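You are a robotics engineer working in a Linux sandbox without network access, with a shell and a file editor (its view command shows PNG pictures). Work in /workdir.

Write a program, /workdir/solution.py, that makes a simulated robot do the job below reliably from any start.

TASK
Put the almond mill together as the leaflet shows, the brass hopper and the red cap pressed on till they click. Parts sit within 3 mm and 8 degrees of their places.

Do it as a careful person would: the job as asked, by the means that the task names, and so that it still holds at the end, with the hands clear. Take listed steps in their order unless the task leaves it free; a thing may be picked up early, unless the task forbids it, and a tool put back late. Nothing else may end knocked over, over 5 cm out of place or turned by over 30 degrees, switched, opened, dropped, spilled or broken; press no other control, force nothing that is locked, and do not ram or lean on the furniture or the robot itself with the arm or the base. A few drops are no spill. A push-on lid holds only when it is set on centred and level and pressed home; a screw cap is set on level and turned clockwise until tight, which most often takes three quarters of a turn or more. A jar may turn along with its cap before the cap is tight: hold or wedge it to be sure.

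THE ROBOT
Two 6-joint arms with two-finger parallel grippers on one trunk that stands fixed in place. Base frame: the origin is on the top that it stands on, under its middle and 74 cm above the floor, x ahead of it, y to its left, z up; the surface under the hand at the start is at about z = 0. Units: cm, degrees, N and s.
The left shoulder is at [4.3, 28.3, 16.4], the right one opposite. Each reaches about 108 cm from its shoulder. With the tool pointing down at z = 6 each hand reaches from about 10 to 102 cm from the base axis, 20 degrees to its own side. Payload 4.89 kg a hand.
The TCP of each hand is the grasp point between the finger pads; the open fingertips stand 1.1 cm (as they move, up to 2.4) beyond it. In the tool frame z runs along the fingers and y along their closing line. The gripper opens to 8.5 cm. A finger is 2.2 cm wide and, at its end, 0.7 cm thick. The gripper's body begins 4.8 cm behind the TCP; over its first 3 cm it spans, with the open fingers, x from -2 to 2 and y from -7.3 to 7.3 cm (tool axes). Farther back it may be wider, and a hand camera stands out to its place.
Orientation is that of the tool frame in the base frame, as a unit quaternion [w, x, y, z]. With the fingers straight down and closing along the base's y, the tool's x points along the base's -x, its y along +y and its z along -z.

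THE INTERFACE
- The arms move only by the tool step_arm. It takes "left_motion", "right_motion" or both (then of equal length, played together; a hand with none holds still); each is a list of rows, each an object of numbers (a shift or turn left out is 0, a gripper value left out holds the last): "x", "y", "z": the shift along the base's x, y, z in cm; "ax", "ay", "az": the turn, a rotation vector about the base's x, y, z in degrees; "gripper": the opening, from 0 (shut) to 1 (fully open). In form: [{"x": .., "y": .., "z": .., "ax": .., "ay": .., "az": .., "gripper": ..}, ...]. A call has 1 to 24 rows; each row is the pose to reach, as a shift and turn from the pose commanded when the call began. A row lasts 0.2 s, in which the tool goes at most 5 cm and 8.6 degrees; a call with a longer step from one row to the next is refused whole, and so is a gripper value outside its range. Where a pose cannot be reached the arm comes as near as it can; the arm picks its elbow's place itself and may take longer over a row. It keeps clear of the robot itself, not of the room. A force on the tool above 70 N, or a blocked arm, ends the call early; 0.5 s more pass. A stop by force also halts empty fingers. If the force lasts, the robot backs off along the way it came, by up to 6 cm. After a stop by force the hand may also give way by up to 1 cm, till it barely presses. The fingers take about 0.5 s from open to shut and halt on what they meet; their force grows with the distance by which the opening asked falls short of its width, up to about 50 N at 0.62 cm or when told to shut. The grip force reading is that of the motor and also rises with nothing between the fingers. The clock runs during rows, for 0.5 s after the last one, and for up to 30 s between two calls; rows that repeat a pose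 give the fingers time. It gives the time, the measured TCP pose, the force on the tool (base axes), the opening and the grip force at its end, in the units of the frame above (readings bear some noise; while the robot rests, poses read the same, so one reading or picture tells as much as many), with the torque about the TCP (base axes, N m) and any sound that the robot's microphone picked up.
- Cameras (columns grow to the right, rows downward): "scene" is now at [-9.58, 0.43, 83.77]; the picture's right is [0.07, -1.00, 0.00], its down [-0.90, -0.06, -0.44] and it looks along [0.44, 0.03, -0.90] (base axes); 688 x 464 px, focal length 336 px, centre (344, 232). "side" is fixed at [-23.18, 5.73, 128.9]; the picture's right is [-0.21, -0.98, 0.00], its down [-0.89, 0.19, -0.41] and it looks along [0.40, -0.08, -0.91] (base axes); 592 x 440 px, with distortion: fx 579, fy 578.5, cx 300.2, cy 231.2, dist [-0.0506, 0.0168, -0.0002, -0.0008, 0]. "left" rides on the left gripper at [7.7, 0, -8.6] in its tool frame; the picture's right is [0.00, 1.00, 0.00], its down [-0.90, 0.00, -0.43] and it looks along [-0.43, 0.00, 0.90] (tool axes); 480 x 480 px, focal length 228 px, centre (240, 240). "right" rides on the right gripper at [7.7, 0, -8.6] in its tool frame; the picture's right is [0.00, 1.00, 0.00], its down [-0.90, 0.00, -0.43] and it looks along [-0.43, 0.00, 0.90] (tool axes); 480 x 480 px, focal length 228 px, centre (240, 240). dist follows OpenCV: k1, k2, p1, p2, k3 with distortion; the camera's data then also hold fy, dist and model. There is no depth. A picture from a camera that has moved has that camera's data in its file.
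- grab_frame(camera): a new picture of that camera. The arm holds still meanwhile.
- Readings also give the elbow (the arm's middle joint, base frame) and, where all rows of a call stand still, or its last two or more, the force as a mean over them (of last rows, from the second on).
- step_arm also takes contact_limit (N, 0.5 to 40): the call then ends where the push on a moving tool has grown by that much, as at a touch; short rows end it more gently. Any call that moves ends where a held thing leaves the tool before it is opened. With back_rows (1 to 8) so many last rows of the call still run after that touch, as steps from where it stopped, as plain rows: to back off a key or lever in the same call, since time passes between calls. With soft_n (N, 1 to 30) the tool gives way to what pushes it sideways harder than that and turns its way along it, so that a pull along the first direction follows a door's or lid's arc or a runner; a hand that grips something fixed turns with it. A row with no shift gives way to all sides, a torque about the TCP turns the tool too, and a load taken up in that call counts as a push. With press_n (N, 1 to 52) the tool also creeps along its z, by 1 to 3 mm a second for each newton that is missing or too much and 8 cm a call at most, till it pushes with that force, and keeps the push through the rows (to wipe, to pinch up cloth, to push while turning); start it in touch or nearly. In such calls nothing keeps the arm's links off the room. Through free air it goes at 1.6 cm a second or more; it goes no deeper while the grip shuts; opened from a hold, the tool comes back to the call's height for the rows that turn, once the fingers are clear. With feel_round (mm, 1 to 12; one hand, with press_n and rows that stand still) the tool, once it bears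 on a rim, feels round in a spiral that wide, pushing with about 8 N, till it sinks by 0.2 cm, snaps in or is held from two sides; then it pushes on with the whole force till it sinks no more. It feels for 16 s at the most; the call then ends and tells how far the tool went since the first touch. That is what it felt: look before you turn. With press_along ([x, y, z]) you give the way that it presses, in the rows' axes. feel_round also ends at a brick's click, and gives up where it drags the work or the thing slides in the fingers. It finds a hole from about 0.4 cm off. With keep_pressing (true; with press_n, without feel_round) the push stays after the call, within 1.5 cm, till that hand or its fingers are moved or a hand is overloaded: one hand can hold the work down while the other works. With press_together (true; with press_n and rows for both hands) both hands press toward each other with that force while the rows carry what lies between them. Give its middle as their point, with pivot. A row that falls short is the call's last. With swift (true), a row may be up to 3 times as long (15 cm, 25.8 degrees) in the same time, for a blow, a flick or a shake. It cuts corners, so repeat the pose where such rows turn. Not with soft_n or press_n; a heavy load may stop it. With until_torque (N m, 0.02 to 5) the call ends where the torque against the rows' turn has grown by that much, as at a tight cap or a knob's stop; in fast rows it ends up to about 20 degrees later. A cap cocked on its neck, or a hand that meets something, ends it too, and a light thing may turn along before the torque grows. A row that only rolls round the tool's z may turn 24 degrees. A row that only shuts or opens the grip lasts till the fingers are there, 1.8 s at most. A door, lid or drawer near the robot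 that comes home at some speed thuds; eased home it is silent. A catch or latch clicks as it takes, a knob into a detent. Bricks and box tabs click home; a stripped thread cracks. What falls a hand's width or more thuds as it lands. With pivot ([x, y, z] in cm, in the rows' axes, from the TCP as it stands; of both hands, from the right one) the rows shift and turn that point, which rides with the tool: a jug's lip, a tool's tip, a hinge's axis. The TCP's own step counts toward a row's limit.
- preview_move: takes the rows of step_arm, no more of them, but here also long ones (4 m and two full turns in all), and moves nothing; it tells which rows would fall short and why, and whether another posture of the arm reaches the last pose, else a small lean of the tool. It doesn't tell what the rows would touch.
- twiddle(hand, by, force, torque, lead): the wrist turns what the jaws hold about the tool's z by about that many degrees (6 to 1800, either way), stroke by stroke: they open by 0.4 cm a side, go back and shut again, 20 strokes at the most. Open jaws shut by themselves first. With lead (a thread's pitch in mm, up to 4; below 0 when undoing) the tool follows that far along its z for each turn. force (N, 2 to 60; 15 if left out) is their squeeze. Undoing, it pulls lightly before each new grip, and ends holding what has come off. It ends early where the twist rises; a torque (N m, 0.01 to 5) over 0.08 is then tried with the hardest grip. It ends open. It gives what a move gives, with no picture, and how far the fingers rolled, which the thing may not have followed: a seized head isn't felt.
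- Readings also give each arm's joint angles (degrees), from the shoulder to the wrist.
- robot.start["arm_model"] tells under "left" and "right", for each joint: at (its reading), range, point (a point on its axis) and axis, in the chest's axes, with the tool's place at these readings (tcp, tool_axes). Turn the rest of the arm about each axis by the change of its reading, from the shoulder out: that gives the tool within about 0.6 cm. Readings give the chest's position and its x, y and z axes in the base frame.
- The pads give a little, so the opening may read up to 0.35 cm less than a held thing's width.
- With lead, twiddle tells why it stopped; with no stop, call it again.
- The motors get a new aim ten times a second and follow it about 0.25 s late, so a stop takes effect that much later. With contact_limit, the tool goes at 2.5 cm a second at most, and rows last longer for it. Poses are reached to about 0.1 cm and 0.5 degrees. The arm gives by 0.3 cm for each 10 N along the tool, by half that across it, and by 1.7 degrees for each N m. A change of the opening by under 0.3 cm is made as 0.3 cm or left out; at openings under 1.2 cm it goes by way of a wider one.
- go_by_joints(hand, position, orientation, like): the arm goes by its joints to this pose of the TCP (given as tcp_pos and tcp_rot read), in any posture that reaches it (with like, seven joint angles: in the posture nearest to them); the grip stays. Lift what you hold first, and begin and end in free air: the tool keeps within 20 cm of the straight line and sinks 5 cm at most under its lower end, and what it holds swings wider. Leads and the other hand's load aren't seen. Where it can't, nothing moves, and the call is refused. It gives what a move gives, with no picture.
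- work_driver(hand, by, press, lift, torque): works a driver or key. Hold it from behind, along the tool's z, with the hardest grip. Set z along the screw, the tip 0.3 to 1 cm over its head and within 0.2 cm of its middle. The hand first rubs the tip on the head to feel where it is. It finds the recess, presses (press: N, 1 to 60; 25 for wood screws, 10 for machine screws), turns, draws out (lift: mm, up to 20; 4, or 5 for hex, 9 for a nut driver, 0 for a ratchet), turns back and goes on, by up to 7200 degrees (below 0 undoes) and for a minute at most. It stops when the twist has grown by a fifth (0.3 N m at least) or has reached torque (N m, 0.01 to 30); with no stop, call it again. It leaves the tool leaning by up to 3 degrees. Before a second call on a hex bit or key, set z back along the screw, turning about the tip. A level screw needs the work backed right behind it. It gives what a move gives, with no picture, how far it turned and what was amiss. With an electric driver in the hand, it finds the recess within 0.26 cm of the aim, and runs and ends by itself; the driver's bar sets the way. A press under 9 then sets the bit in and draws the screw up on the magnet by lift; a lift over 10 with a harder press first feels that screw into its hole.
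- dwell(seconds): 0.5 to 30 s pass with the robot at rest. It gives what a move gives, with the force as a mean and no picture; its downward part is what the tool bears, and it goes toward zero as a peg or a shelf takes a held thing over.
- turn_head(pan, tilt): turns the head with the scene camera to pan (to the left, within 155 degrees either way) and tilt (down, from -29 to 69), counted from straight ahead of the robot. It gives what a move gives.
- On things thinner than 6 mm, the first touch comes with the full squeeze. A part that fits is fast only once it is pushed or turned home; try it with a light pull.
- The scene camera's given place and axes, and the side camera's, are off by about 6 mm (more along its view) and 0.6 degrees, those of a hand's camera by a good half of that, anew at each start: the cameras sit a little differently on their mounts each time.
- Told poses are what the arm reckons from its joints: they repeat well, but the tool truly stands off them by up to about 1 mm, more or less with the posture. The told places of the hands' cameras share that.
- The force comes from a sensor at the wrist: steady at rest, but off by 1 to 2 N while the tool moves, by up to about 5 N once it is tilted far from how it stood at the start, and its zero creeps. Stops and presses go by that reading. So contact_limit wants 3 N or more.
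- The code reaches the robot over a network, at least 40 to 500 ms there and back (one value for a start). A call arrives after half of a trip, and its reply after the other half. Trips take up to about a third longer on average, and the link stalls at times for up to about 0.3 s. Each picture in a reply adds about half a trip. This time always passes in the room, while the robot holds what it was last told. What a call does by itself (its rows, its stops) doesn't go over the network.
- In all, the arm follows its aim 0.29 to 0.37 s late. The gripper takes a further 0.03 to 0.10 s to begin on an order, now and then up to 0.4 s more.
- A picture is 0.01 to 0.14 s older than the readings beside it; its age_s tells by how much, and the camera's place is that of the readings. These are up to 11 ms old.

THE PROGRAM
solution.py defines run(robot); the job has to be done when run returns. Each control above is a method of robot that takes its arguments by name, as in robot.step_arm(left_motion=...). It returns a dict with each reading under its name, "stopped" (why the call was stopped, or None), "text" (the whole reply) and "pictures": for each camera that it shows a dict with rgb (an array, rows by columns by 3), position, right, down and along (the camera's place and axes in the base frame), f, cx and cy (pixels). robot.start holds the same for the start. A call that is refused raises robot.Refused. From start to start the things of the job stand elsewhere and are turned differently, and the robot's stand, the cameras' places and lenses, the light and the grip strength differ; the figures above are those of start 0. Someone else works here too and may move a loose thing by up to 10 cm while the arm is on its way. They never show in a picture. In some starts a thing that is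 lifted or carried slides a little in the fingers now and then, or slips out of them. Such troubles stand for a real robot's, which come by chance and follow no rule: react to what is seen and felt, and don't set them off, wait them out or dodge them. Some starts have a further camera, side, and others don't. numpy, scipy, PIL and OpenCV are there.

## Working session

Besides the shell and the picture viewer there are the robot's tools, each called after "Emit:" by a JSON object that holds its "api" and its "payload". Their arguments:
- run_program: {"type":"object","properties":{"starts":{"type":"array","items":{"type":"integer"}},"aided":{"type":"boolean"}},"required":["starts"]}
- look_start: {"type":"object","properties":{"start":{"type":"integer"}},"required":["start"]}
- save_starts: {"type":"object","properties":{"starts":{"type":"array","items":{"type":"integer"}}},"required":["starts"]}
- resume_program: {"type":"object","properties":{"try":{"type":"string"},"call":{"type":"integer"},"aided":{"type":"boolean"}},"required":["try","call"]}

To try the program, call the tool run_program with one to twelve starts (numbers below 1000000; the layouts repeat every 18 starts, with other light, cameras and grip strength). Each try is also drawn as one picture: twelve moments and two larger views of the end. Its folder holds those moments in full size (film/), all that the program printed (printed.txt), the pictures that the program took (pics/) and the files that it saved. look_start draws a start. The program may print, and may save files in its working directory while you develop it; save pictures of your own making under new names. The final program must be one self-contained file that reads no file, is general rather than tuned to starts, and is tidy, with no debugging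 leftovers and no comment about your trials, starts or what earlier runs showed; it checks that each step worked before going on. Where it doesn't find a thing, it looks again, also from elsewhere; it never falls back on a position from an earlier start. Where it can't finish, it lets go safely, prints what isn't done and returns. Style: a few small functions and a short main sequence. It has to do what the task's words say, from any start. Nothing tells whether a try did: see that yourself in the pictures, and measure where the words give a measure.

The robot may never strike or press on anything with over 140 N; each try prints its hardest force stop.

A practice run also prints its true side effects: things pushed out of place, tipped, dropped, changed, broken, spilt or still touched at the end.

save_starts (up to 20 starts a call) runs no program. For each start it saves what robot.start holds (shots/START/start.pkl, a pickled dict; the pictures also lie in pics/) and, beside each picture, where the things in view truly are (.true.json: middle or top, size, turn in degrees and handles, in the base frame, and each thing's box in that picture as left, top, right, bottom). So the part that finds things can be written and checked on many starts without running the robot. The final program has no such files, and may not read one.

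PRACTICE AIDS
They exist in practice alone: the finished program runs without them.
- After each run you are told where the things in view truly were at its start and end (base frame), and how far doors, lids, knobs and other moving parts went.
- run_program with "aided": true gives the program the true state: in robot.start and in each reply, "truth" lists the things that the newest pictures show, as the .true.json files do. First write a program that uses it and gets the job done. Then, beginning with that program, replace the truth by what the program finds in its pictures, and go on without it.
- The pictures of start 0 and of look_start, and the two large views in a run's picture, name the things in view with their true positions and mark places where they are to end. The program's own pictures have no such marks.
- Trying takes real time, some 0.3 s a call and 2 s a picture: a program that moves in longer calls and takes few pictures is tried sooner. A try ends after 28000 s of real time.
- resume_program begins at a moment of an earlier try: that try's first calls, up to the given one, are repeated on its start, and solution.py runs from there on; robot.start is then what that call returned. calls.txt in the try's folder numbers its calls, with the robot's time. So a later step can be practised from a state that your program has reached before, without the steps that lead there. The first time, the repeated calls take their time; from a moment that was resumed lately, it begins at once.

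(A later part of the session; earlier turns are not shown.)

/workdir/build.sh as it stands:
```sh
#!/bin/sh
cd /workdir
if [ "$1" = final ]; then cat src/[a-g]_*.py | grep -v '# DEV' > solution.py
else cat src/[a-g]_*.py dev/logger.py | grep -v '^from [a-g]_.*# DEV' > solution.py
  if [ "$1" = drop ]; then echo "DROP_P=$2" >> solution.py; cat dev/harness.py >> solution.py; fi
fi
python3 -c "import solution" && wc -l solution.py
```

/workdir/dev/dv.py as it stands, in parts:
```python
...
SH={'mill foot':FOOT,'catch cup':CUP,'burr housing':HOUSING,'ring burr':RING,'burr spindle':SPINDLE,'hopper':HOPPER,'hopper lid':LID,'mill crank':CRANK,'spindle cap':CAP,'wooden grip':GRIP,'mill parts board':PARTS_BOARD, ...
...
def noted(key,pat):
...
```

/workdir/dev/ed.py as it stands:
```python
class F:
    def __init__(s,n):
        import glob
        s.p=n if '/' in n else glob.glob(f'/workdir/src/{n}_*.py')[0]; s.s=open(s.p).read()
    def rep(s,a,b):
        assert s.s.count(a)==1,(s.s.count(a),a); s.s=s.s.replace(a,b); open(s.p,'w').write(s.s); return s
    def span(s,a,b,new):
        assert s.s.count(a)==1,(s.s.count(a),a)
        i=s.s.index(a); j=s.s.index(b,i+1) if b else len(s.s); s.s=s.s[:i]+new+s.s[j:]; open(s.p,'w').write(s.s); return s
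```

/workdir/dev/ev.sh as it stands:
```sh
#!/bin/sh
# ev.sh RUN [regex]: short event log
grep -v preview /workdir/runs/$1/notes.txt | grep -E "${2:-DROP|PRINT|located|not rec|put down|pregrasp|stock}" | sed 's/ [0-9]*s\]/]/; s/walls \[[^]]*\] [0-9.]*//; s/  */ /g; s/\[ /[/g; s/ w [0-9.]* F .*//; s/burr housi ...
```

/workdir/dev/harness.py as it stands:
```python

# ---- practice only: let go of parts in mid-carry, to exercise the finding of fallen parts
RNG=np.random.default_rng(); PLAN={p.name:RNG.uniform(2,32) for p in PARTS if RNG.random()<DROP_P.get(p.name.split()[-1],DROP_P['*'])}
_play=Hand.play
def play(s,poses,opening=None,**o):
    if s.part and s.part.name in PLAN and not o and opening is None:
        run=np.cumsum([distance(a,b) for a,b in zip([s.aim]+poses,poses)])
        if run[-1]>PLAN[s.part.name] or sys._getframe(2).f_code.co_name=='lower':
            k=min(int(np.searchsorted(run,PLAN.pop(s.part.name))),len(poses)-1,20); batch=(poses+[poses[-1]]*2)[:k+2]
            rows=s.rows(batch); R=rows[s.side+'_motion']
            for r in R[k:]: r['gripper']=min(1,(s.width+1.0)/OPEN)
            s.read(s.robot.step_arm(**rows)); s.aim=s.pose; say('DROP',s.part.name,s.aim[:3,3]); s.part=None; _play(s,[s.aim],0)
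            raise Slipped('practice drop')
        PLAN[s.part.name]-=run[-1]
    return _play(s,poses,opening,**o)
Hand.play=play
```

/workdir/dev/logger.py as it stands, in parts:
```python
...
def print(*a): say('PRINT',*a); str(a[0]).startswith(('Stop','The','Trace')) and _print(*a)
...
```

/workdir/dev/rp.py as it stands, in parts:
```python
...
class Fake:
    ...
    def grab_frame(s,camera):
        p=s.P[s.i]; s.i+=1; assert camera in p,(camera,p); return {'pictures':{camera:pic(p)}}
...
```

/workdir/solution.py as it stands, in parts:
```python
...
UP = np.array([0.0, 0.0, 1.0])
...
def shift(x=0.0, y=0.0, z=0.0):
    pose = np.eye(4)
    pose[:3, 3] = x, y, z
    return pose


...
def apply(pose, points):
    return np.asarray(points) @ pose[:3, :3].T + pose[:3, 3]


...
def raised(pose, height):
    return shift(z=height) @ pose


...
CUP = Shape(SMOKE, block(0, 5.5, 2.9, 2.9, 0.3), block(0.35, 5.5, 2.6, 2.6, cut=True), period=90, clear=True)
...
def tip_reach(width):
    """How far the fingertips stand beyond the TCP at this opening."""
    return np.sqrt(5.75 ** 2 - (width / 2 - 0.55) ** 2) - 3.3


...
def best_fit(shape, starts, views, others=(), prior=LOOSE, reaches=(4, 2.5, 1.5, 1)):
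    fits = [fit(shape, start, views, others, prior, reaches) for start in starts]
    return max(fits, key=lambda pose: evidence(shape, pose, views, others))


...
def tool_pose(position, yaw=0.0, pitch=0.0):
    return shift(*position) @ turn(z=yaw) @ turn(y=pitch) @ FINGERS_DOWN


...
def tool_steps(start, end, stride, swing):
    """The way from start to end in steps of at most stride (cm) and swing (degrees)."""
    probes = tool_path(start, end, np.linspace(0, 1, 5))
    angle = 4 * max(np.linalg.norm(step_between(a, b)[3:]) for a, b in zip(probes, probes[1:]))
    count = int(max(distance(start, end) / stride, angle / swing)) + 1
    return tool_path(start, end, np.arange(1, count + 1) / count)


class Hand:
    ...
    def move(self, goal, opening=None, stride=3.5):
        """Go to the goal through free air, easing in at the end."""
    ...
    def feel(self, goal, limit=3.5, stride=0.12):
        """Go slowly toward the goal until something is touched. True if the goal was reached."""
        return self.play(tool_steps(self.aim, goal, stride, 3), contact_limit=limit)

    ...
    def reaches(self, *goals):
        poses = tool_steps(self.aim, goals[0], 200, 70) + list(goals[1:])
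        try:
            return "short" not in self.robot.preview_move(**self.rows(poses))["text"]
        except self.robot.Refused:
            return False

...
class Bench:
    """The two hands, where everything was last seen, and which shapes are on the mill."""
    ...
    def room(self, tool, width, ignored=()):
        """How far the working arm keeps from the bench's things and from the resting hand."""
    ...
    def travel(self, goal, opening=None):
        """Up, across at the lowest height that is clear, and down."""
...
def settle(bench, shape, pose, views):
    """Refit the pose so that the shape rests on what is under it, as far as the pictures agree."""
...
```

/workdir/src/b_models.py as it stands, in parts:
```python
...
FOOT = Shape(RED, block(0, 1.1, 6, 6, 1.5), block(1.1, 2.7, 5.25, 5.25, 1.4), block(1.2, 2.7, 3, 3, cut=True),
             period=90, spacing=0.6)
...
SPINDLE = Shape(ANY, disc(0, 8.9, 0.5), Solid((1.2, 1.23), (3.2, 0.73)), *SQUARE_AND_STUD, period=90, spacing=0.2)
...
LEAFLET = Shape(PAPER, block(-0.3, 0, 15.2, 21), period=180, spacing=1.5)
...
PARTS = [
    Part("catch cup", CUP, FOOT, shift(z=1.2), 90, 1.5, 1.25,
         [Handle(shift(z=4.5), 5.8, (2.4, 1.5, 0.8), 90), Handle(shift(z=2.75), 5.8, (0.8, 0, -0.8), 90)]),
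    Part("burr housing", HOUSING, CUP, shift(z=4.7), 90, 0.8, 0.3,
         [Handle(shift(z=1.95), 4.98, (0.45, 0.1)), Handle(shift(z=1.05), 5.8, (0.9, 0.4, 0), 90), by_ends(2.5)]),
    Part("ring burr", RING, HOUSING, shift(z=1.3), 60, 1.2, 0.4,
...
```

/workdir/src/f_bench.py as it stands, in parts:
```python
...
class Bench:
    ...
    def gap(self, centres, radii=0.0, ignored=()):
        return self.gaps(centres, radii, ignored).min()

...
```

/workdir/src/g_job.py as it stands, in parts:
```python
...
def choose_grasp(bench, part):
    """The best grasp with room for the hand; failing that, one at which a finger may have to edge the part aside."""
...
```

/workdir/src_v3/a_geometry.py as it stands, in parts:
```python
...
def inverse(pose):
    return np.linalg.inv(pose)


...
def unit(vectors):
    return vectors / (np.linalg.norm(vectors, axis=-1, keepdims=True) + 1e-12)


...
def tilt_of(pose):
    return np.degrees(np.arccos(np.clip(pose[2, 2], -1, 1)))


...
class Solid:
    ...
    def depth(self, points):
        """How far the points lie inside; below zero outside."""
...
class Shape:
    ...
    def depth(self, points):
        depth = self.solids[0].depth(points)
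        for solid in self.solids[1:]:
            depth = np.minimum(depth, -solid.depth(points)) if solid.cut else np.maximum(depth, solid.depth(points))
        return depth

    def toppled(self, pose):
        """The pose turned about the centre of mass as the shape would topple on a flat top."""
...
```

```bash
cd /workdir && cat > dev/fix5.py <<'E'
from ed import F
F('e').rep('max(0, 30.2 - 0.22 * wrist[2] -','max(0, 28.3 - 0.15 * wrist[2] -')
F('f').rep('(26, 42), (22, 6)','(28, 42), (22, 6)').rep('''        """Up, across at the lowest height that is clear, and down."""''','''        """Up, across at the lowest height that is clear and in reach, and down."""''').rep('''            if all(map(clear, tool_steps(start, end, 1.5, 8))):
''','''            way = tool_steps(start, end, 1.5, 8)
            if all(map(clear, way)) and hand.reaches(start, *way[::len(way) // 20 + 1], end):
''').span('''    tool = tool_pose(apply(upright, CUP.high * UP)''','''

def locate''','''    tools = (tool_pose(apply(upright, CUP.high * UP), 0, pitch) @ shift(z=-tip_reach(0)) for pitch in range(0, 41, 10))
    tool = next((tool for tool in tools if bench.room(raised(tool, -0.8), 0, [CUP]) > 0.1), None)
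    if tool is not None:
        bench.travel(raised(tool, 2), 0)
        hollow = hand.feel(raised(tool, -0.8), stride=0.2)
        hand.move(raised(tool, 3), stride=1)
        bench.poses[CUP] = settle(bench, CUP, best_fit(CUP, [upright] if hollow else fallen, views, others), views)
''')
E
./py fix5.py && ./build.sh && sed -n '/^def probe_cup/,/^def locate/p' solution.py; grep -h "hopper\|lowered" runs/025_start*/notes.txt | grep -B3 -A8 "lowered \[-0.04  0.04\]" | grep -A9 "held hopper v" | cut -c1-175 | head -50
```

```text
1509 solution.py
def probe_cup(bench, views):
    """The clear cup looks much the same on any side, so dip the fingertips into its top to tell how it lies."""
    hand, others, middle = bench.hand, bench.others(CUP), bench.poses[CUP] @ shift(*CUP.middle)
    upright, *fallen = sorted((middle @ turn(*roll) @ shift(*-CUP.middle) for roll in CUBE_ROLLS), key=tilt_of)
    tools = (tool_pose(apply(upright, CUP.high * UP), 0, pitch) @ shift(z=-tip_reach(0)) for pitch in range(0, 41, 10))
    tool = next((tool for tool in tools if bench.room(raised(tool, -0.8), 0, [CUP]) > 0.1), None)
    if tool is not None:
        bench.travel(raised(tool, 2), 0)
        hollow = hand.feel(raised(tool, -0.8), stride=0.2)
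        hand.move(raised(tool, 3), stride=1)
        bench.poses[CUP] = settle(bench, CUP, best_fit(CUP, [upright] if hollow else fallen, views, others), views)


def locate(bench, shape):
[146 245s] held hopper v45 sup 0.66 sc 0.65/0.46 change [ 0.   -0.   -0.01 -0.01 -0.59  0.  ]  err [-0.09  0.02 -0.08] tilt 1/1
[149 254s] lowered [0. 0.] short 1.03 w 5.72 F [ 0.8  0.2 -0.5] touch
[151 256s] held hopper v46 sup 0.51 sc 0.51/0.33 change [ 0.   -0.03 -0.    0.27  0.1  -0.13]  err [-0.1  -0.   -0.09] tilt 0/1
[153 260s] lowered [-0.04  0.04] short 1.01 w 5.72 F [ 1.3 -0.5 -0.1] touch
[155 261s] held hopper v47 sup 0.50 sc 0.49/0.33 change [-0.01 -0.01  0.    0.13 -0.1  -0.01]  err [-0.08 -0.   -0.13] tilt 0/1
[157 264s] lowered [ 0.01 -0.08] short 0.98 w 5.72 F [ 0.2  0.1 -1.1] touch
[159 266s] held hopper v48 sup 0.49 sc 0.49/0.31 change [ 0.    0.   -0.   -0.11 -0.17 -0.12]  err [-0.06  0.05 -0.1 ] tilt 0/1
[161 271s] lowered [0.06 0.08] short 0.04 w 5.72 F [ 0.2 -0.1  0. ] touch
[168 279s] located hopper v50 sup 0.67 at [32.6  4.9 10.4] err [-0.09 -0.07 -0.04] tilt 0/0
[168 279s] seated? hopper [-0.02  0.05 -0.   -0.25 -0.05 -1.36] 162/159 [-0.03  0.08 -0.04 -0.01  0.   -1.32]
[182 305s] located hopper lid v52 sup 0.74 at [ 28.5 -17.1   2. ] err [-0.13  0.01  0.01] tilt 0/0
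[185 308s] pregrasp hopper lid v53 sup 0.67 at [ 28.5 -17.1   2. ] err [-0.14  0.02  0.01] tilt 0/0 lean 0 yaw 10 tcp [-0.   -0.    3.66] open 4.6 handle 0
--
[229 386s] lowered [0. 0.] short -0.07 w 2.0 F [-0.7 -0.5  0.3] touch
[289 483s] lowered [0. 0.] short 0.23 w 1.79 F [ 0.2 -0.4  0. ] touch
[337 557s] lowered [0. 0.] short 2.27 w 2.55 F [ 0.  -0.2 -0.2] touch
--
[147 316s] held hopper v44 sup 0.58 sc 0.57/0.50 change [-0.02  0.01  0.04  0.09 -0.09  0.53]  err [ 0.13  0.11 -0.08] tilt 0/1
--
[198 364s] tracked 0.69 hopper v55 sup 0.76 at [34.7  1.4 10.3] err [ 0.    0.09 -0.04] tilt 0/0
[202 377s] lowered [0. 0.] short 0.46 w 2.05 F [-0.3  0.2  0.6] touch
[204 378s] held hopper lid v56 sup 0.63 sc 0.62/0.51 change [ 0.03 -0.01  0.   -0.05  0.17  0.02]  err [-0.01  0.14  0.02] tilt 0/1
[206 382s] lowered [-0.04  0.04] short 0.46 w 2.05 F [-1.5  0.  -0.4] touch
[208 384s] held hopper lid v57 sup 0.59 sc 0.58/0.45 change [-0.01 -0.    0.   -0.04  0.04 -0.05]  err [0.02 0.04 0.03] tilt 0/1
[210 388s] lowered [ 0.01 -0.08] short 0.09 w 2.05 F [-1.   0.5  0.4] touch
[217 397s] located hopper lid v59 sup 0.75 at [34.7  1.4 13.8] err [ 0.03  0.05 -0.02] tilt 0/0
[217 397s] seated? hopper lid [ 0.02 -0.04 -0.   -0.06 -0.    0.13] 139/133 [ 0.03 -0.03 -0.09 -0.   -0.    6.07]
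--
[147 297s] held hopper v45 sup 0.60 sc 0.59/0.38 change [ 0.01  0.01 -0.01 -0.11  0.02 -0.16]  err [ 0.07  0.07 -0.08] tilt 0/1
[150 308s] lowered [0. 0.] short 0.98 w 5.7 F [0.9 0.6 0.6] touch
[152 310s] held hopper v46 sup 0.49 sc 0.48/0.29 change [-0.01 -0.03 -0.01  0.18 -0.57  0.14]  err [ 0.09  0.11 -0.08] tilt 1/1
[154 314s] lowered [-0.04  0.04] short 1.02 w 5.7 F [-0.4  0.   1.5] touch
[156 316s] held hopper v47 sup 0.49 sc 0.49/0.29 change [-0.    0.02 -0.01 -0.1  -0.08 -0.04]  err [ 0.15  0.06 -0.02] tilt 1/1
[158 320s] lowered [ 0.01 -0.08] short 1.04 w 5.7 F [-0.3  0.9  0.5] touch
[160 322s] held hopper v48 sup 0.50 sc 0.49/0.31 change [ 0.01 -0.01 -0.    0.09  0.05  0.14]  err [ 0.13  0.04 -0.04] tilt 0/1
[162 326s] lowered [0.06 0.08] short 1.03 w 5.7 F [0.2 0.  1.1] touch
[164 328s] held hopper v49 sup 0.50 sc 0.49/0.31 change [ 0.02  0.01 -0.01 -0.04  0.05 -0.08]  err [ 0.13  0.09 -0.01] tilt 0/1
[166 332s] lowered [-0.11 -0.02] short 1.05 w 5.7 F [-0.2 -0.1  1.9] touch
[168 334s] held hopper v50 sup 0.50 sc 0.49/0.31 change [-0.01 -0.    0.   -0.06 -0.01  0.58]  err [ 0.09  0.06 -0.01] tilt 0/1
[170 340s] lowered [ 0.1  -0.07] short -0.05 w 5.7 F [0.2 0.7 2.1] touch
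--
[257 506s] lowered [0. 0.] short -0.00 w 2.0 F [0.7 0.1 1. ] touch
[290 568s] lowered [0. 0.] short 0.11 w 1.81 F [0.  0.8 1.2] touch
[321 626s] lowered [0. 0.] short 2.29 w 2.55 F [-0.1  0.2  2.5] touch
[325 632s] lowered [-0.04  0.04] short 2.29 w 2.55 F [0.3 0.5 2.2] touch
[329 638s] lowered [ 0.01 -0.08] short 2.26 w 2.55 F [0.2 0.9 2.1] touch
[333 647s] lowered [0.06 0.08] short 0.15 w 2.55 F [-0.7  0.7  1. ] 
```

```bash
cd /workdir && cat > dev/mc2.py <<'E'
from dv import *
from g_job import *
from multiprocessing import Pool
def job(key):
    rng=np.random.default_rng(int(key.split('start')[1])); out=[]; done=set()
    for b,sh,V in noted(key,'^pregrasp'):
        if sh in done or sh is SPINDLE: continue
        done.add(sh); part=[p for p in PARTS if p.shape is sh][0]; p0=b.poses.pop(sh); f=b.poses[FOOT][:2,3]
        b.walls=np.maximum(b.poses[LEAFLET][:2,3]+[13.5,68],[0,59]); n=0; R=sh.toppled(p0)
        for h in b.hands: h.reaches=lambda *a:True
        for _ in range(200):
            d=unit(rng.normal(size=2))*rng.uniform(6,10); z=rng.integers(2); p=shift(*d,z-apply(R,sh.points)[:,2].min())@R
            if not(b.gap(apply(p,sh.points)+.03*UP)>-.005 and b.gap(apply(p,sh.points)+.6*UP)>.5 and b.gap(apply(p,sh.centre)[None]*[1,1,0]+(z+.1)*UP)<.15): continue
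            if min(np.linalg.norm(apply(p,sh.points)[:,:2]-h.base[:2],axis=1).min() for h in b.hands)<8.5: continue
            b.poses[sh]=p; h0=b.hand
            if b.hand.sign*(p[1,3]-f[1])<-5: b.hand=b.hands[b.hand is b.hands[0]]
            try: h,o,t=choose_grasp(b,part); out.append(1)
            except Trouble: out.append(0); print(key,part.name,round(tilt_of(p)),apply(p,sh.middle).round(1),[n for n,s in SH.items() if s in b.poses and s is not sh and s.depth(apply(inverse(b.poses[s])@p,sh.points)).max()>-1.5],b.poses[LEAFLET][:2,3])
            b.hand=h0; del b.poses[sh]; n+=1
            if n==6: break
    return out
if __name__=='__main__':
    K={int(f.split('start')[1].split('/')[0])%18:f.split('/')[-2] for f in sorted(glob.glob('/workdir/runs/0[12][45679]*/log.pkl')) if '3011' not in f}
    cv2.setNumThreads(1); o=sum(Pool(2).map(job,K.values(),1),[]); print(len(K),len(o),sum(o))
E
time ./py mc2.py
```

```text
17 816 816
real	1m40.080s
user	3m11.229s
sys	0m0.979s
```

```bash
cd /workdir && cat > dev/shim.py <<'E'

_run2=run
def run(robot):
    robot.start['pictures'] = {c: robot.grab_frame(camera=c)['pictures'][c] for c in ('left', 'right')}
    robot.start.setdefault('arm_model', {'left': {'point': [[6.0, 42.0, 0.0]]}, 'right': {'point': [[6.0, -42.0, 0.0]]}})
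    _init=Bench.__init__
    def init(s,r): _init(s,r); s.may_lie.add(CUP)
    Bench.__init__=init
    _run2(robot)
E
./build.sh && cat dev/shim.py >> solution.py
```

```text
1509 solution.py
```

Emit:
{"api": "resume_program", "payload": {"try": "025_start3011", "call": 48, "aided": true}}

```text
start 3011: the program ran to its end; ended at 725 s after 406 calls; force stops 0; side effects: none; picture: runs/030_start3011/film.png
truly, at the start (base frame, cm): mill foot middle [43.2, 3.1, 1.4], turned 169.0 degrees; catch cup middle [25.9, 36.5, 3.5], turned -146.0 degrees; burr housing middle [23.7, 24.4, 2.1], turned -161.0 degrees; ring burr middle [32.1, 21.9, 2.1], turned 42.0 degrees; burr spindle middle [42.7, 18.9, 6.6], turned -88.0 degrees; hopper lid middle [26.5, -15.0, 2.0], turned -151.0 degrees; mill crank middle [41.3, -33.7, 2.1], turned 114.0 degrees; wooden grip middle [36.7, -17.3, 2.8], turned -1.0 degrees; hopper middle [44.4, -9.7, 3.9], turned 72.0 degrees; spindle cap middle [34.8, -33.1, 1.8], turned -84.0 degrees; mill leaflet middle [62.8, 2.2, 13.3], turned -91.0 degrees; mill parts board middle [36.5, 24.2, 1.2], turned -88.0 degrees; crank board middle [37.2, -22.4, 1.0], turned -90.0 degrees
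truly, at the end (base frame, cm): mill foot middle [43.2, 3.1, 1.4], turned 169.0 degrees; catch cup middle [43.1, 3.2, 4.0], turned -101.0 degrees; burr housing middle [43.1, 3.2, 7.2], turned -101.0 degrees; ring burr middle [43.2, 3.2, 8.3], turned 19.0 degrees; burr spindle middle [43.1, 3.2, 11.4], turned -102.0 degrees; hopper lid middle [43.1, 3.2, 13.8], turned -158.0 degrees; mill crank middle [39.4, 4.0, 16.5], turned 168.0 degrees; wooden grip middle [35.8, 4.7, 17.5], turned -4.0 degrees; hopper middle [43.1, 3.2, 10.3], turned 67.0 degrees; spindle cap middle [43.0, 3.2, 16.9], turned -96.0 degrees; napkin middle [38.6, -53.8, 3.2], its own corners [[39.8, -46.5, 0.0], [44.9, -54.2, 0.4], [37.7, -61.8, 0.1], [34.3, -54.5, 3.5]], 19% lying open; mill parts board middle [36.5, 24.1, 1.2], turned -88.0 degrees; crank board middle [37.2, -22.4, 1.0], turned -90.0 degrees
The mill is put together.
```

```bash
cd /workdir && d=$(ls runs | tail -1) && echo $d && dev/ev.sh $d | head -14; grep -c preview runs/$d/calls.txt; grep "preview\|PRINT" runs/$d/notes.txt | cut -c1-200 | head; tail -1 runs/$d/notes.txt
```

```text
030_start3011
[42] stock cup 0.39 housing 0.64 burr 0.68 spindle 0.43 hopper 0.59 lid 0.69 crank 0.63 cap 0.76 grip 0.75
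[52] located cup v14 sup 0.49 at [21.9 42.7 2.7] err [0.13 -0.08 -0.05] tilt 0/0 dyaw 0
[56] pre cup v15 sup 0.51 lean 30 yaw -52 tcp [0. 0.23 4.11] open 8.2 handle 0
[63] put down at [37.78 32. 5.23] tool tilt 30 part 0
[75] located cup v17 sup 0.37 at [38. 32. 3.7] err [0.1 -0.04 -0.05] tilt 0/0 dyaw -0
[79] pre cup v18 sup 0.43 lean 0 yaw -1 tcp [0. 0. 4.05] open 8.2 handle 0
[102] located cup v22 sup 0.51 at [43.2 3. 4. ] err [0.1 -0.05 0.03] tilt 0/0 dyaw 0
[108] located housing v24 sup 0.71 at [23.8 24.3 2.1] err [0.08 -0.06 -0.02] tilt 16/16 dyaw -0
[113] pre housing v25 sup 0.67 lean 10 yaw -40 tcp [0.14 -0.25 3.59] open 7.4 handle 0
[135] located housing v29 sup 0.72 at [43.2 3. 7.2] err [0.05 0.01 0.01] tilt 0/0 dyaw -0
[141] located ring v31 sup 0.69 at [32.2 21.9 2.1] err [0.07 -0.05 0. ] tilt 0/0 dyaw -1
[145] pre ring v32 sup 0.75 lean 0 yaw 11 tcp [0. 0. 3.68] open 6.1 handle 0
[167] located ring v36 sup 0.70 at [43.1 3. 8.3] err [0.12 0.02 0.05] tilt 0/0 dyaw -1
[173] located spindle v38 sup 0.49 at [42.8 18.9 6.6] err [0.1 0. -0. ] tilt 0/0 dyaw 2
112
[109 292s] preview left hand would fall short: row 2 (row 2: the arm would meet the robot's body; short by 0.4 cm and 0.0 degrees; no clear posture reaches the last pose
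[402 719s] PRINT The mill is put together.
[404 725s] real 643 in calls 548
```

```bash
cd /workdir && ./build.sh final && awk 'length>120' solution.py; grep -n 'note(\|DEV\|truth\|pickle\|DROP\|open(\|_run' solution.py; cp -r src src_v4; cp solution.py dev/final_031.py; md5sum solution.py
```

```text
1428 solution.py
7b7660d28731b4d37d5ee45391678bad  solution.py
```

Emit:
{"api": "run_program", "payload": {"starts": [4000,4001,4002,4003,4004,4005,4006,4007,4008]}}

```text
start 4000: the program ran to its end; ended at 538 s after 409 calls; force stops 0; side effects: none; picture: runs/031_start4000/film.png
truly, at the start (base frame, cm): mill foot middle [25.4, 6.5, 1.4], turned -176.0 degrees; catch cup middle [39.5, 34.0, 3.8], turned -160.0 degrees; burr housing middle [20.0, 32.3, 2.3], turned -53.0 degrees; ring burr middle [13.7, 21.7, 1.8], turned 113.0 degrees; burr spindle middle [32.7, 22.5, 6.6], turned -95.0 degrees; hopper lid middle [14.4, -15.3, 1.6], turned -95.0 degrees; mill crank middle [21.2, -23.6, 2.6], turned -140.0 degrees; wooden grip middle [38.7, -13.8, 2.8], turned 11.0 degrees; hopper middle [31.6, -6.4, 4.1], turned 35.0 degrees; spindle cap middle [13.6, -7.5, 0.8], turned -83.0 degrees; mill leaflet middle [52.7, 5.0, 13.3], turned -90.0 degrees; crank board middle [27.8, -17.0, 1.0], turned -90.0 degrees; mill parts board middle [27.2, 28.5, 1.2], turned -95.0 degrees
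truly, at the end (base frame, cm): mill foot middle [25.4, 6.5, 1.4], turned -176.0 degrees; catch cup middle [25.4, 6.4, 4.0], turned -176.0 degrees; burr housing middle [25.4, 6.4, 7.2], turned 4.0 degrees; ring burr middle [25.4, 6.3, 8.3], turned 124.0 degrees; burr spindle middle [25.3, 6.4, 11.4], turned -86.0 degrees; hopper lid middle [25.3, 6.3, 13.8], turned -112.0 degrees; mill crank middle [21.6, 6.1, 16.5], turned -176.0 degrees; wooden grip middle [17.9, 5.8, 17.5], turned 12.0 degrees; hopper middle [25.4, 6.4, 10.3], turned 34.0 degrees; spindle cap middle [25.2, 6.3, 16.9], turned -81.0 degrees; napkin middle [28.6, -48.8, 3.2], its own corners [[29.8, -41.5, 0.0], [34.9, -49.2, 0.4], [27.7, -56.8, 0.1], [24.3, -49.5, 3.5]], 19% lying open; mill parts board middle [27.2, 28.4, 1.2], turned -95.0 degrees; crank board middle [27.7, -16.9, 1.0], turned -90.0 degrees
mill crank: the fingers did not close on it
The mill is put together.

start 4001: the program ran to its end; ended at 515 s after 388 calls; force stops 0; side effects: none; picture: runs/031_start4001/film.png
truly, at the start (base frame, cm): mill foot middle [43.2, 3.1, 1.4], turned 169.0 degrees; catch cup middle [25.9, 36.5, 3.5], turned -146.0 degrees; burr housing middle [23.7, 24.4, 2.1], turned -161.0 degrees; ring burr middle [32.1, 21.9, 2.1], turned 42.0 degrees; burr spindle middle [42.7, 18.9, 6.6], turned -88.0 degrees; hopper lid middle [26.5, -15.0, 2.0], turned -151.0 degrees; mill crank middle [41.3, -33.7, 2.1], turned 114.0 degrees; wooden grip middle [36.7, -17.3, 2.8], turned -1.0 degrees; hopper middle [44.4, -9.7, 3.9], turned 72.0 degrees; spindle cap middle [34.8, -33.1, 1.8], turned -84.0 degrees; mill leaflet middle [62.8, 2.2, 13.3], turned -91.0 degrees; mill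 parts board middle [36.5, 24.2, 1.2], turned -88.0 degrees; crank board middle [37.2, -22.4, 1.0], turned -90.0 degrees
truly, at the end (base frame, cm): mill foot middle [43.2, 3.1, 1.4], turned 169.0 degrees; catch cup middle [43.1, 3.1, 4.0], turned -101.0 degrees; burr housing middle [43.2, 3.1, 7.2], turned -100.0 degrees; ring burr middle [43.2, 3.1, 8.3], turned 20.0 degrees; burr spindle middle [43.1, 3.2, 11.4], turned -102.0 degrees; hopper lid middle [43.1, 3.2, 13.8], turned -156.0 degrees; mill crank middle [39.5, 4.0, 16.5], turned 168.0 degrees; wooden grip middle [35.8, 4.7, 17.5], turned 0.0 degrees; hopper middle [43.2, 3.1, 10.3], turned 68.0 degrees; spindle cap middle [43.0, 3.2, 16.9], turned -76.0 degrees; napkin middle [38.6, -53.8, 3.2], its own corners [[39.8, -46.5, 0.0], [44.9, -54.2, 0.4], [37.7, -61.8, 0.1], [34.3, -54.5, 3.5]], 19% lying open; mill parts board middle [36.5, 24.1, 1.2], turned -88.0 degrees; crank board middle [37.2, -22.4, 1.0], turned -90.0 degrees
The mill is put together.

start 4002: the program ran to its end; ended at 644 s after 526 calls; force stops 0; side effects: none; picture: runs/031_start4002/film.png
truly, at the start (base frame, cm): mill foot middle [23.8, 0.8, 1.4], turned -132.0 degrees; catch cup middle [39.6, 27.8, 3.5], turned -89.0 degrees; burr housing middle [26.0, 28.3, 2.3], turned 90.0 degrees; ring burr middle [22.7, 36.2, 1.8], turned 53.0 degrees; burr spindle middle [31.9, 17.8, 6.6], turned -93.0 degrees; hopper lid middle [15.1, -16.7, 1.8], turned -31.0 degrees; mill crank middle [25.9, -28.0, 2.5], turned -55.0 degrees; wooden grip middle [32.4, -32.1, 2.8], turned 18.0 degrees; hopper middle [35.3, -23.8, 4.1], turned -4.0 degrees; spindle cap middle [36.5, -7.8, 0.8], turned -87.0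 degrees; mill leaflet middle [52.9, 2.1, 13.3], turned -90.0 degrees; mill parts board middle [26.2, 23.6, 1.2], turned -93.0 degrees; crank board middle [27.6, -22.0, 1.0], turned -91.0 degrees
truly, at the end (base frame, cm): mill foot middle [23.8, 0.8, 1.4], turned -132.0 degrees; catch cup middle [23.7, 0.8, 4.0], turned -132.0 degrees; burr housing middle [23.7, 0.8, 7.2], turned 138.0 degrees; ring burr middle [23.7, 0.8, 8.3], turned 78.0 degrees; burr spindle middle [23.6, 0.8, 11.4], turned -135.0 degrees; hopper lid middle [23.6, 0.8, 13.8], turned -18.0 degrees; mill crank middle [21.0, -1.8, 16.5], turned -135.0 degrees; wooden grip middle [18.4, -4.5, 17.5], turned 26.0 degrees; hopper middle [23.7, 0.8, 10.3], turned -13.0 degrees; spindle cap middle [23.6, 0.7, 16.9], turned -37.0 degrees; napkin middle [28.6, -53.8, 3.2], its own corners [[29.8, -46.5, 0.0], [34.9, -54.2, 0.4], [27.7, -61.8, 0.1], [24.3, -54.5, 3.5]], 19% lying open; mill parts board middle [26.2, 23.6, 1.2], turned -93.0 degrees; crank board middle [27.6, -22.0, 1.0], turned -91.0 degrees
The mill is put together.

start 4003: the program ran to its end; ended at 512 s after 369 calls; force stops 0; side effects: none; picture: runs/031_start4003/film.png
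truly, at the start (base frame, cm): mill foot middle [30.1, -3.5, 1.4], turned -100.0 degrees; catch cup middle [22.1, 20.8, 3.8], turned -23.0 degrees; burr housing middle [21.8, 30.7, 2.1], turned -47.0 degrees; ring burr middle [30.1, 15.9, 2.1], turned 74.0 degrees; burr spindle middle [38.0, 13.0, 6.6], turned -90.0 degrees; hopper lid middle [37.0, -35.8, 2.0], turned 16.0 degrees; mill crank middle [26.0, -30.0, 2.8], turned -90.0 degrees; wooden grip middle [40.9, -29.1, 2.8], turned -169.0 degrees; hopper middle [26.8, -19.0, 4.1], turned -83.0 degrees; spindle cap middle [27.3, -37.2, 1.8], turned 59.0 degrees; mill leaflet middle [55.5, -8.6, 13.3], turned -90.0 degrees; mill parts board middle [32.0, 18.5, 1.2], turned -90.0 degrees; crank board middle [32.0, -26.5, 1.0], turned -90.0 degrees
truly, at the end (base frame, cm): mill foot middle [30.1, -3.5, 1.4], turned -100.0 degrees; catch cup middle [30.1, -3.6, 4.0], turned -10.0 degrees; burr housing middle [30.1, -3.6, 7.2], turned -9.0 degrees; ring burr middle [30.1, -3.6, 8.3], turned 51.0 degrees; burr spindle middle [30.1, -3.7, 11.4], turned -100.0 degrees; hopper lid middle [30.1, -3.7, 13.8], turned 5.0 degrees; mill crank middle [29.4, -7.3, 16.5], turned -100.0 degrees; wooden grip middle [28.8, -10.9, 17.5], turned -178.0 degrees; hopper middle [30.1, -3.6, 10.3], turned -81.0 degrees; spindle cap middle [30.1, -3.8, 16.9], turned 55.0 degrees; napkin middle [33.6, -58.8, 3.2], its own corners [[34.8, -51.5, 0.0], [39.9, -59.1, 0.4], [32.7, -66.8, 0.1], [29.4, -59.5, 3.5]], 19% lying open; crank board middle [32.0, -26.5, 1.0], turned -90.0 degrees; mill parts board middle [32.0, 18.6, 1.2], turned -90.0 degrees; mill leaflet middle [55.5, -8.6, 13.3], turned -90.0 degrees
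The mill is put together.

start 4004: the program ran to its end; ended at 557 s after 376 calls; force stops 0; side effects: none; picture: runs/031_start4004/film.png
truly, at the start (base frame, cm): mill foot middle [36.3, -1.6, 1.4], turned -86.0 degrees; catch cup middle [42.7, 31.3, 3.5], turned 27.0 degrees; burr housing middle [27.2, 27.2, 2.3], turned -75.0 degrees; ring burr middle [40.0, 19.6, 2.1], turned -165.0 degrees; burr spindle middle [43.0, 13.0, 6.6], turned -90.0 degrees; hopper lid middle [33.6, -15.6, 2.0], turned -23.0 degrees; mill crank middle [31.6, -33.9, 2.5], turned 167.0 degrees; wooden grip middle [43.4, -21.8, 2.8], turned -173.0 degrees; hopper middle [50.6, -33.0, 3.8], turned -52.0 degrees; spindle cap middle [30.8, -28.7, 1.8], turned -170.0 degrees; mill leaflet middle [62.1, -1.8, 13.3], turned -90.0 degrees; crank board middle [37.0, -26.5, 1.0], turned -90.0 degrees; napkin middle [38.6, -58.8, 3.2], its own corners [[39.8, -51.5, 0.0], [44.9, -59.1, 0.4], [37.7, -66.8, 0.1], [34.4, -59.5, 3.5]], 19% lying open; mill parts board middle [37.0, 18.5, 1.2], turned -90.0 degrees
truly, at the end (base frame, cm): mill foot middle [36.3, -1.6, 1.4], turned -86.0 degrees; catch cup middle [36.3, -1.5, 4.0], turned 4.0 degrees; burr housing middle [36.3, -1.5, 7.2], turned -86.0 degrees; ring burr middle [36.2, -1.4, 8.3], turned -146.0 degrees; burr spindle middle [36.2, -1.4, 11.4], turned -84.0 degrees; hopper lid middle [36.2, -1.4, 13.8], turned -40.0 degrees; mill crank middle [32.5, -1.8, 16.5], turned -174.0 degrees; wooden grip middle [28.9, -2.2, 17.5], turned 177.0 degrees; hopper middle [36.3, -1.5, 10.3], turned -56.0 degrees; spindle cap middle [36.1, -1.4, 16.9], turned 109.0 degrees; napkin middle [38.6, -58.8, 3.2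], its own corners [[39.8, -51.5, 0.0], [44.9, -59.1, 0.4], [37.7, -66.8, 0.1], [34.4, -59.5, 3.5]], 19% lying open; crank board middle [37.0, -26.5, 1.0], turned -90.0 degrees; mill parts board middle [37.0, 18.5, 1.2], turned -90.0 degrees
The mill is put together.

start 4005: the program ran to its end; ended at 515 s after 371 calls; force stops 0; side effects: none; picture: runs/031_start4005/film.png
truly, at the start (base frame, cm): mill foot middle [31.3, 0.6, 1.4], turned -94.0 degrees; catch cup middle [35.3, 32.6, 3.8], turned -60.0 degrees; burr housing middle [24.4, 35.2, 2.3], turned -122.0 degrees; ring burr middle [30.8, 16.9, 2.1], turned 2.0 degrees; burr spindle middle [39.1, 22.1, 6.6], turned -88.0 degrees; hopper lid middle [27.9, -13.6, 2.0], turned -138.0 degrees; mill crank middle [23.9, -26.2, 2.5], turned 30.0 degrees; wooden grip middle [23.6, -33.2, 2.8], turned 127.0 degrees; hopper middle [42.2, -12.0, 3.7], turned 8.0 degrees; spindle cap middle [23.3, -20.2, 1.8], turned 82.0 degrees; mill leaflet middle [57.1, -1.2, 13.3], turned -91.0 degrees; crank board middle [31.2, -23.5, 1.0], turned -90.0 degrees; mill parts board middle [32.9, 27.3, 1.2], turned -88.0 degrees
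truly, at the end (base frame, cm): mill foot middle [31.3, 0.6, 1.4], turned -94.0 degrees; catch cup middle [31.3, 0.6, 4.0], turned -94.0 degrees; burr housing middle [31.3, 0.6, 7.1], turned -94.0 degrees; ring burr middle [31.4, 0.6, 8.3], turned 27.0 degrees; burr spindle middle [31.4, 0.6, 11.4], turned -94.0 degrees; hopper lid middle [31.4, 0.6, 13.8], turned -143.0 degrees; mill crank middle [35.1, 0.4, 16.5], turned -4.0 degrees; wooden grip middle [38.8, 0.1, 17.5], turned 116.0 degrees; hopper middle [31.3, 0.6, 10.3], turned 18.0 degrees; spindle cap middle [31.4, 0.6, 16.9], turned 77.0 degrees; napkin middle [33.6, -53.8, 3.2], its own corners [[34.8, -46.5, 0.0], [39.9, -54.2, 0.4], [32.7, -61.8, 0.1], [29.3, -54.5, 3.5]], 19% lying open; mill parts board middle [32.8, 27.3, 1.2], turned -88.0 degrees; crank board middle [31.2, -23.5, 1.0], turned -90.0 degrees
The mill is put together.

start 4006: the program ran to its end; ended at 679 s after 465 calls; force stops 0; side effects: none; picture: runs/031_start4006/film.png
truly, at the start (base frame, cm): mill foot middle [41.5, 0.2, 1.4], turned -178.0 degrees; catch cup middle [42.7, 31.4, 3.8], turned -152.0 degrees; burr housing middle [26.6, 23.6, 2.3], turned -165.0 degrees; ring burr middle [35.0, 12.9, 2.1], turned -54.0 degrees; burr spindle middle [41.5, 19.2, 6.6], turned -79.0 degrees; hopper lid middle [37.0, -28.2, 2.0], turned -173.0 degrees; mill crank middle [48.7, -27.7, 2.1], turned 167.0 degrees; wooden grip middle [35.7, -14.9, 2.8], turned -92.0 degrees; hopper middle [44.7, -19.0, 4.1], turned 31.0 degrees; spindle cap middle [37.6, -10.5, 1.8], turned 15.0 degrees; mill leaflet middle [61.8, 1.0, 13.3], turned -89.0 degrees; crank board middle [37.0, -21.5, 1.0], turned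 -90.0 degrees; mill parts board middle [34.5, 23.4, 1.2], turned -79.0 degrees; napkin middle [38.6, -53.8, 3.2], its own corners [[39.8, -46.5, 0.0], [44.9, -54.2, 0.4], [37.7, -61.8, 0.1], [34.3, -54.5, 3.5]], 19% lying open
truly, at the end (base frame, cm): mill foot middle [41.5, 0.2, 1.4], turned -178.0 degrees; catch cup middle [41.5, 0.2, 4.0], turned -178.0 degrees; burr housing middle [41.5, 0.2, 7.2], turned -179.0 degrees; ring burr middle [41.5, 0.2, 8.3], turned -119.0 degrees; burr spindle middle [41.4, 0.2, 11.4], turned -88.0 degrees; hopper lid middle [41.4, 0.2, 13.8], turned -169.0 degrees; mill crank middle [37.7, 0.0, 16.5], turned -178.0 degrees; wooden grip middle [34.0, 0.0, 17.5], turned -100.0 degrees; hopper middle [41.5, 0.2, 10.3], turned 25.0 degrees; spindle cap middle [41.3, 0.2, 16.9], turned 7.0 degrees; napkin middle [38.6, -53.8, 3.2], its own corners [[39.8, -46.5, 0.0], [44.9, -54.2, 0.4], [37.7, -61.8, 0.1], [34.3, -54.5, 3.5]], 19% lying open; mill parts board middle [34.5, 23.4, 1.2], turned -79.0 degrees; crank board middle [37.0, -21.5, 1.0], turned -90.0 degrees
ring burr: it slipped out of the fingers
ring burr: it slipped out of the fingers
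hopper lid: it is no longer there
The mill is put together.

start 4007: the program ran to its end; ended at 845 s after 521 calls; force stops 0; side effects: none; picture: runs/031_start4007/film.png
truly, at the start (base frame, cm): mill foot middle [32.5, 4.4, 1.4], turned 101.0 degrees; catch cup middle [21.9, 40.7, 3.6], turned -30.0 degrees; burr housing middle [23.3, 30.6, 2.3], turned -157.0 degrees; ring burr middle [30.0, 16.1, 1.7], turned -23.0 degrees; burr spindle middle [38.9, 24.0, 6.6], turned -86.0 degrees; hopper lid middle [21.8, -20.4, 2.0], turned 59.0 degrees; mill crank middle [40.7, -12.9, 2.5], turned -147.0 degrees; wooden grip middle [42.3, -20.6, 2.8], turned -44.0 degrees; hopper middle [32.7, -25.7, 4.1], turned -80.0 degrees; spindle cap middle [15.9, -12.0, 0.8], turned -166.0 degrees; mill leaflet middle [57.6, 2.5, 13.3], turned -92.0 degrees; mill parts board middle [32.5, 29.0, 1.2], turned -86.0 degrees; crank board middle [32.2, -18.0, 1.0], turned -82.0 degrees
truly, at the end (base frame, cm): mill foot middle [32.5, 4.4, 1.4], turned 101.0 degrees; catch cup middle [32.5, 4.4, 4.0], turned 11.0 degrees; burr housing middle [32.5, 4.3, 7.2], turned -169.0 degrees; ring burr middle [32.5, 4.3, 8.3], turned 11.0 degrees; burr spindle middle [32.4, 4.3, 11.4], turned -79.0 degrees; hopper lid middle [32.4, 4.4, 13.8], turned 55.0 degrees; mill crank middle [28.8, 3.7, 16.5], turned -170.0 degrees; wooden grip middle [25.1, 3.1, 17.5], turned -48.0 degrees; hopper middle [32.5, 4.3, 10.3], turned -82.0 degrees; spindle cap middle [32.3, 4.3, 16.9], turned -18.0 degrees; napkin middle [33.6, -48.8, 3.2], its own corners [[34.8, -41.5, 0.0], [39.9, -49.2, 0.4], [32.7, -56.8, 0.1], [29.3, -49.5, 3.5]], 19% lying open; mill parts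 board middle [32.5, 29.0, 1.2], turned -86.0 degrees; crank board middle [32.2, -18.0, 1.0], turned -82.0 degrees
catch cup: it is no longer there
burr housing: it slipped out of the fingers
The mill is put together.

start 4008: the program ran to its end; ended at 660 s after 440 calls; force stops 0; side effects: none; picture: runs/031_start4008/film.png
truly, at the start (base frame, cm): mill foot middle [39.5, -5.0, 1.4], turned 13.0 degrees; catch cup middle [26.6, 30.3, 3.8], turned -75.0 degrees; burr housing middle [26.0, 20.1, 2.3], turned -22.0 degrees; ring burr middle [34.7, 8.0, 1.8], turned 92.0 degrees; burr spindle middle [42.7, 17.1, 6.6], turned -76.0 degrees; hopper lid middle [24.2, -29.9, 1.7], turned -100.0 degrees; mill crank middle [24.9, -16.2, 2.1], turned -79.0 degrees; wooden grip middle [31.3, -36.6, 2.8], turned -66.0 degrees; hopper middle [44.7, -31.1, 4.1], turned -61.0 degrees; spindle cap middle [35.4, -20.5, 1.8], turned 168.0 degrees; mill leaflet middle [61.4, -5.9, 13.3], turned -90.0 degrees; mill parts board middle [35.6, 21.1, 1.2], turned -76.0 degrees; crank board middle [37.0, -26.5, 1.0], turned -90.0 degrees
truly, at the end (base frame, cm): mill foot middle [39.5, -5.0, 1.4], turned 13.0 degrees; catch cup middle [39.4, -5.0, 4.0], turned -77.0 degrees; burr housing middle [39.4, -5.0, 7.2], turned 13.0 degrees; ring burr middle [39.4, -4.9, 8.3], turned 74.0 degrees; burr spindle middle [39.4, -5.0, 11.4], turned -77.0 degrees; hopper lid middle [39.4, -5.0, 13.8], turned -106.0 degrees; mill crank middle [43.0, -4.1, 16.5], turned 13.0 degrees; wooden grip middle [46.7, -3.3, 17.5], turned -63.0 degrees; hopper middle [39.4, -5.0, 10.3], turned -62.0 degrees; spindle cap middle [39.5, -4.9, 16.9], turned 161.0 degrees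; napkin middle [38.6, -58.8, 3.2], its own corners [[39.8, -51.5, 0.0], [44.9, -59.1, 0.4], [37.7, -66.8, 0.1], [34.4, -59.5, 3.5]], 19% lying open; crank board middle [37.0, -26.5, 1.0], turned -90.0 degrees; mill parts board middle [35.6, 21.1, 1.2], turned -76.0 degrees
spindle cap: it is no longer there
The mill is put together.
```

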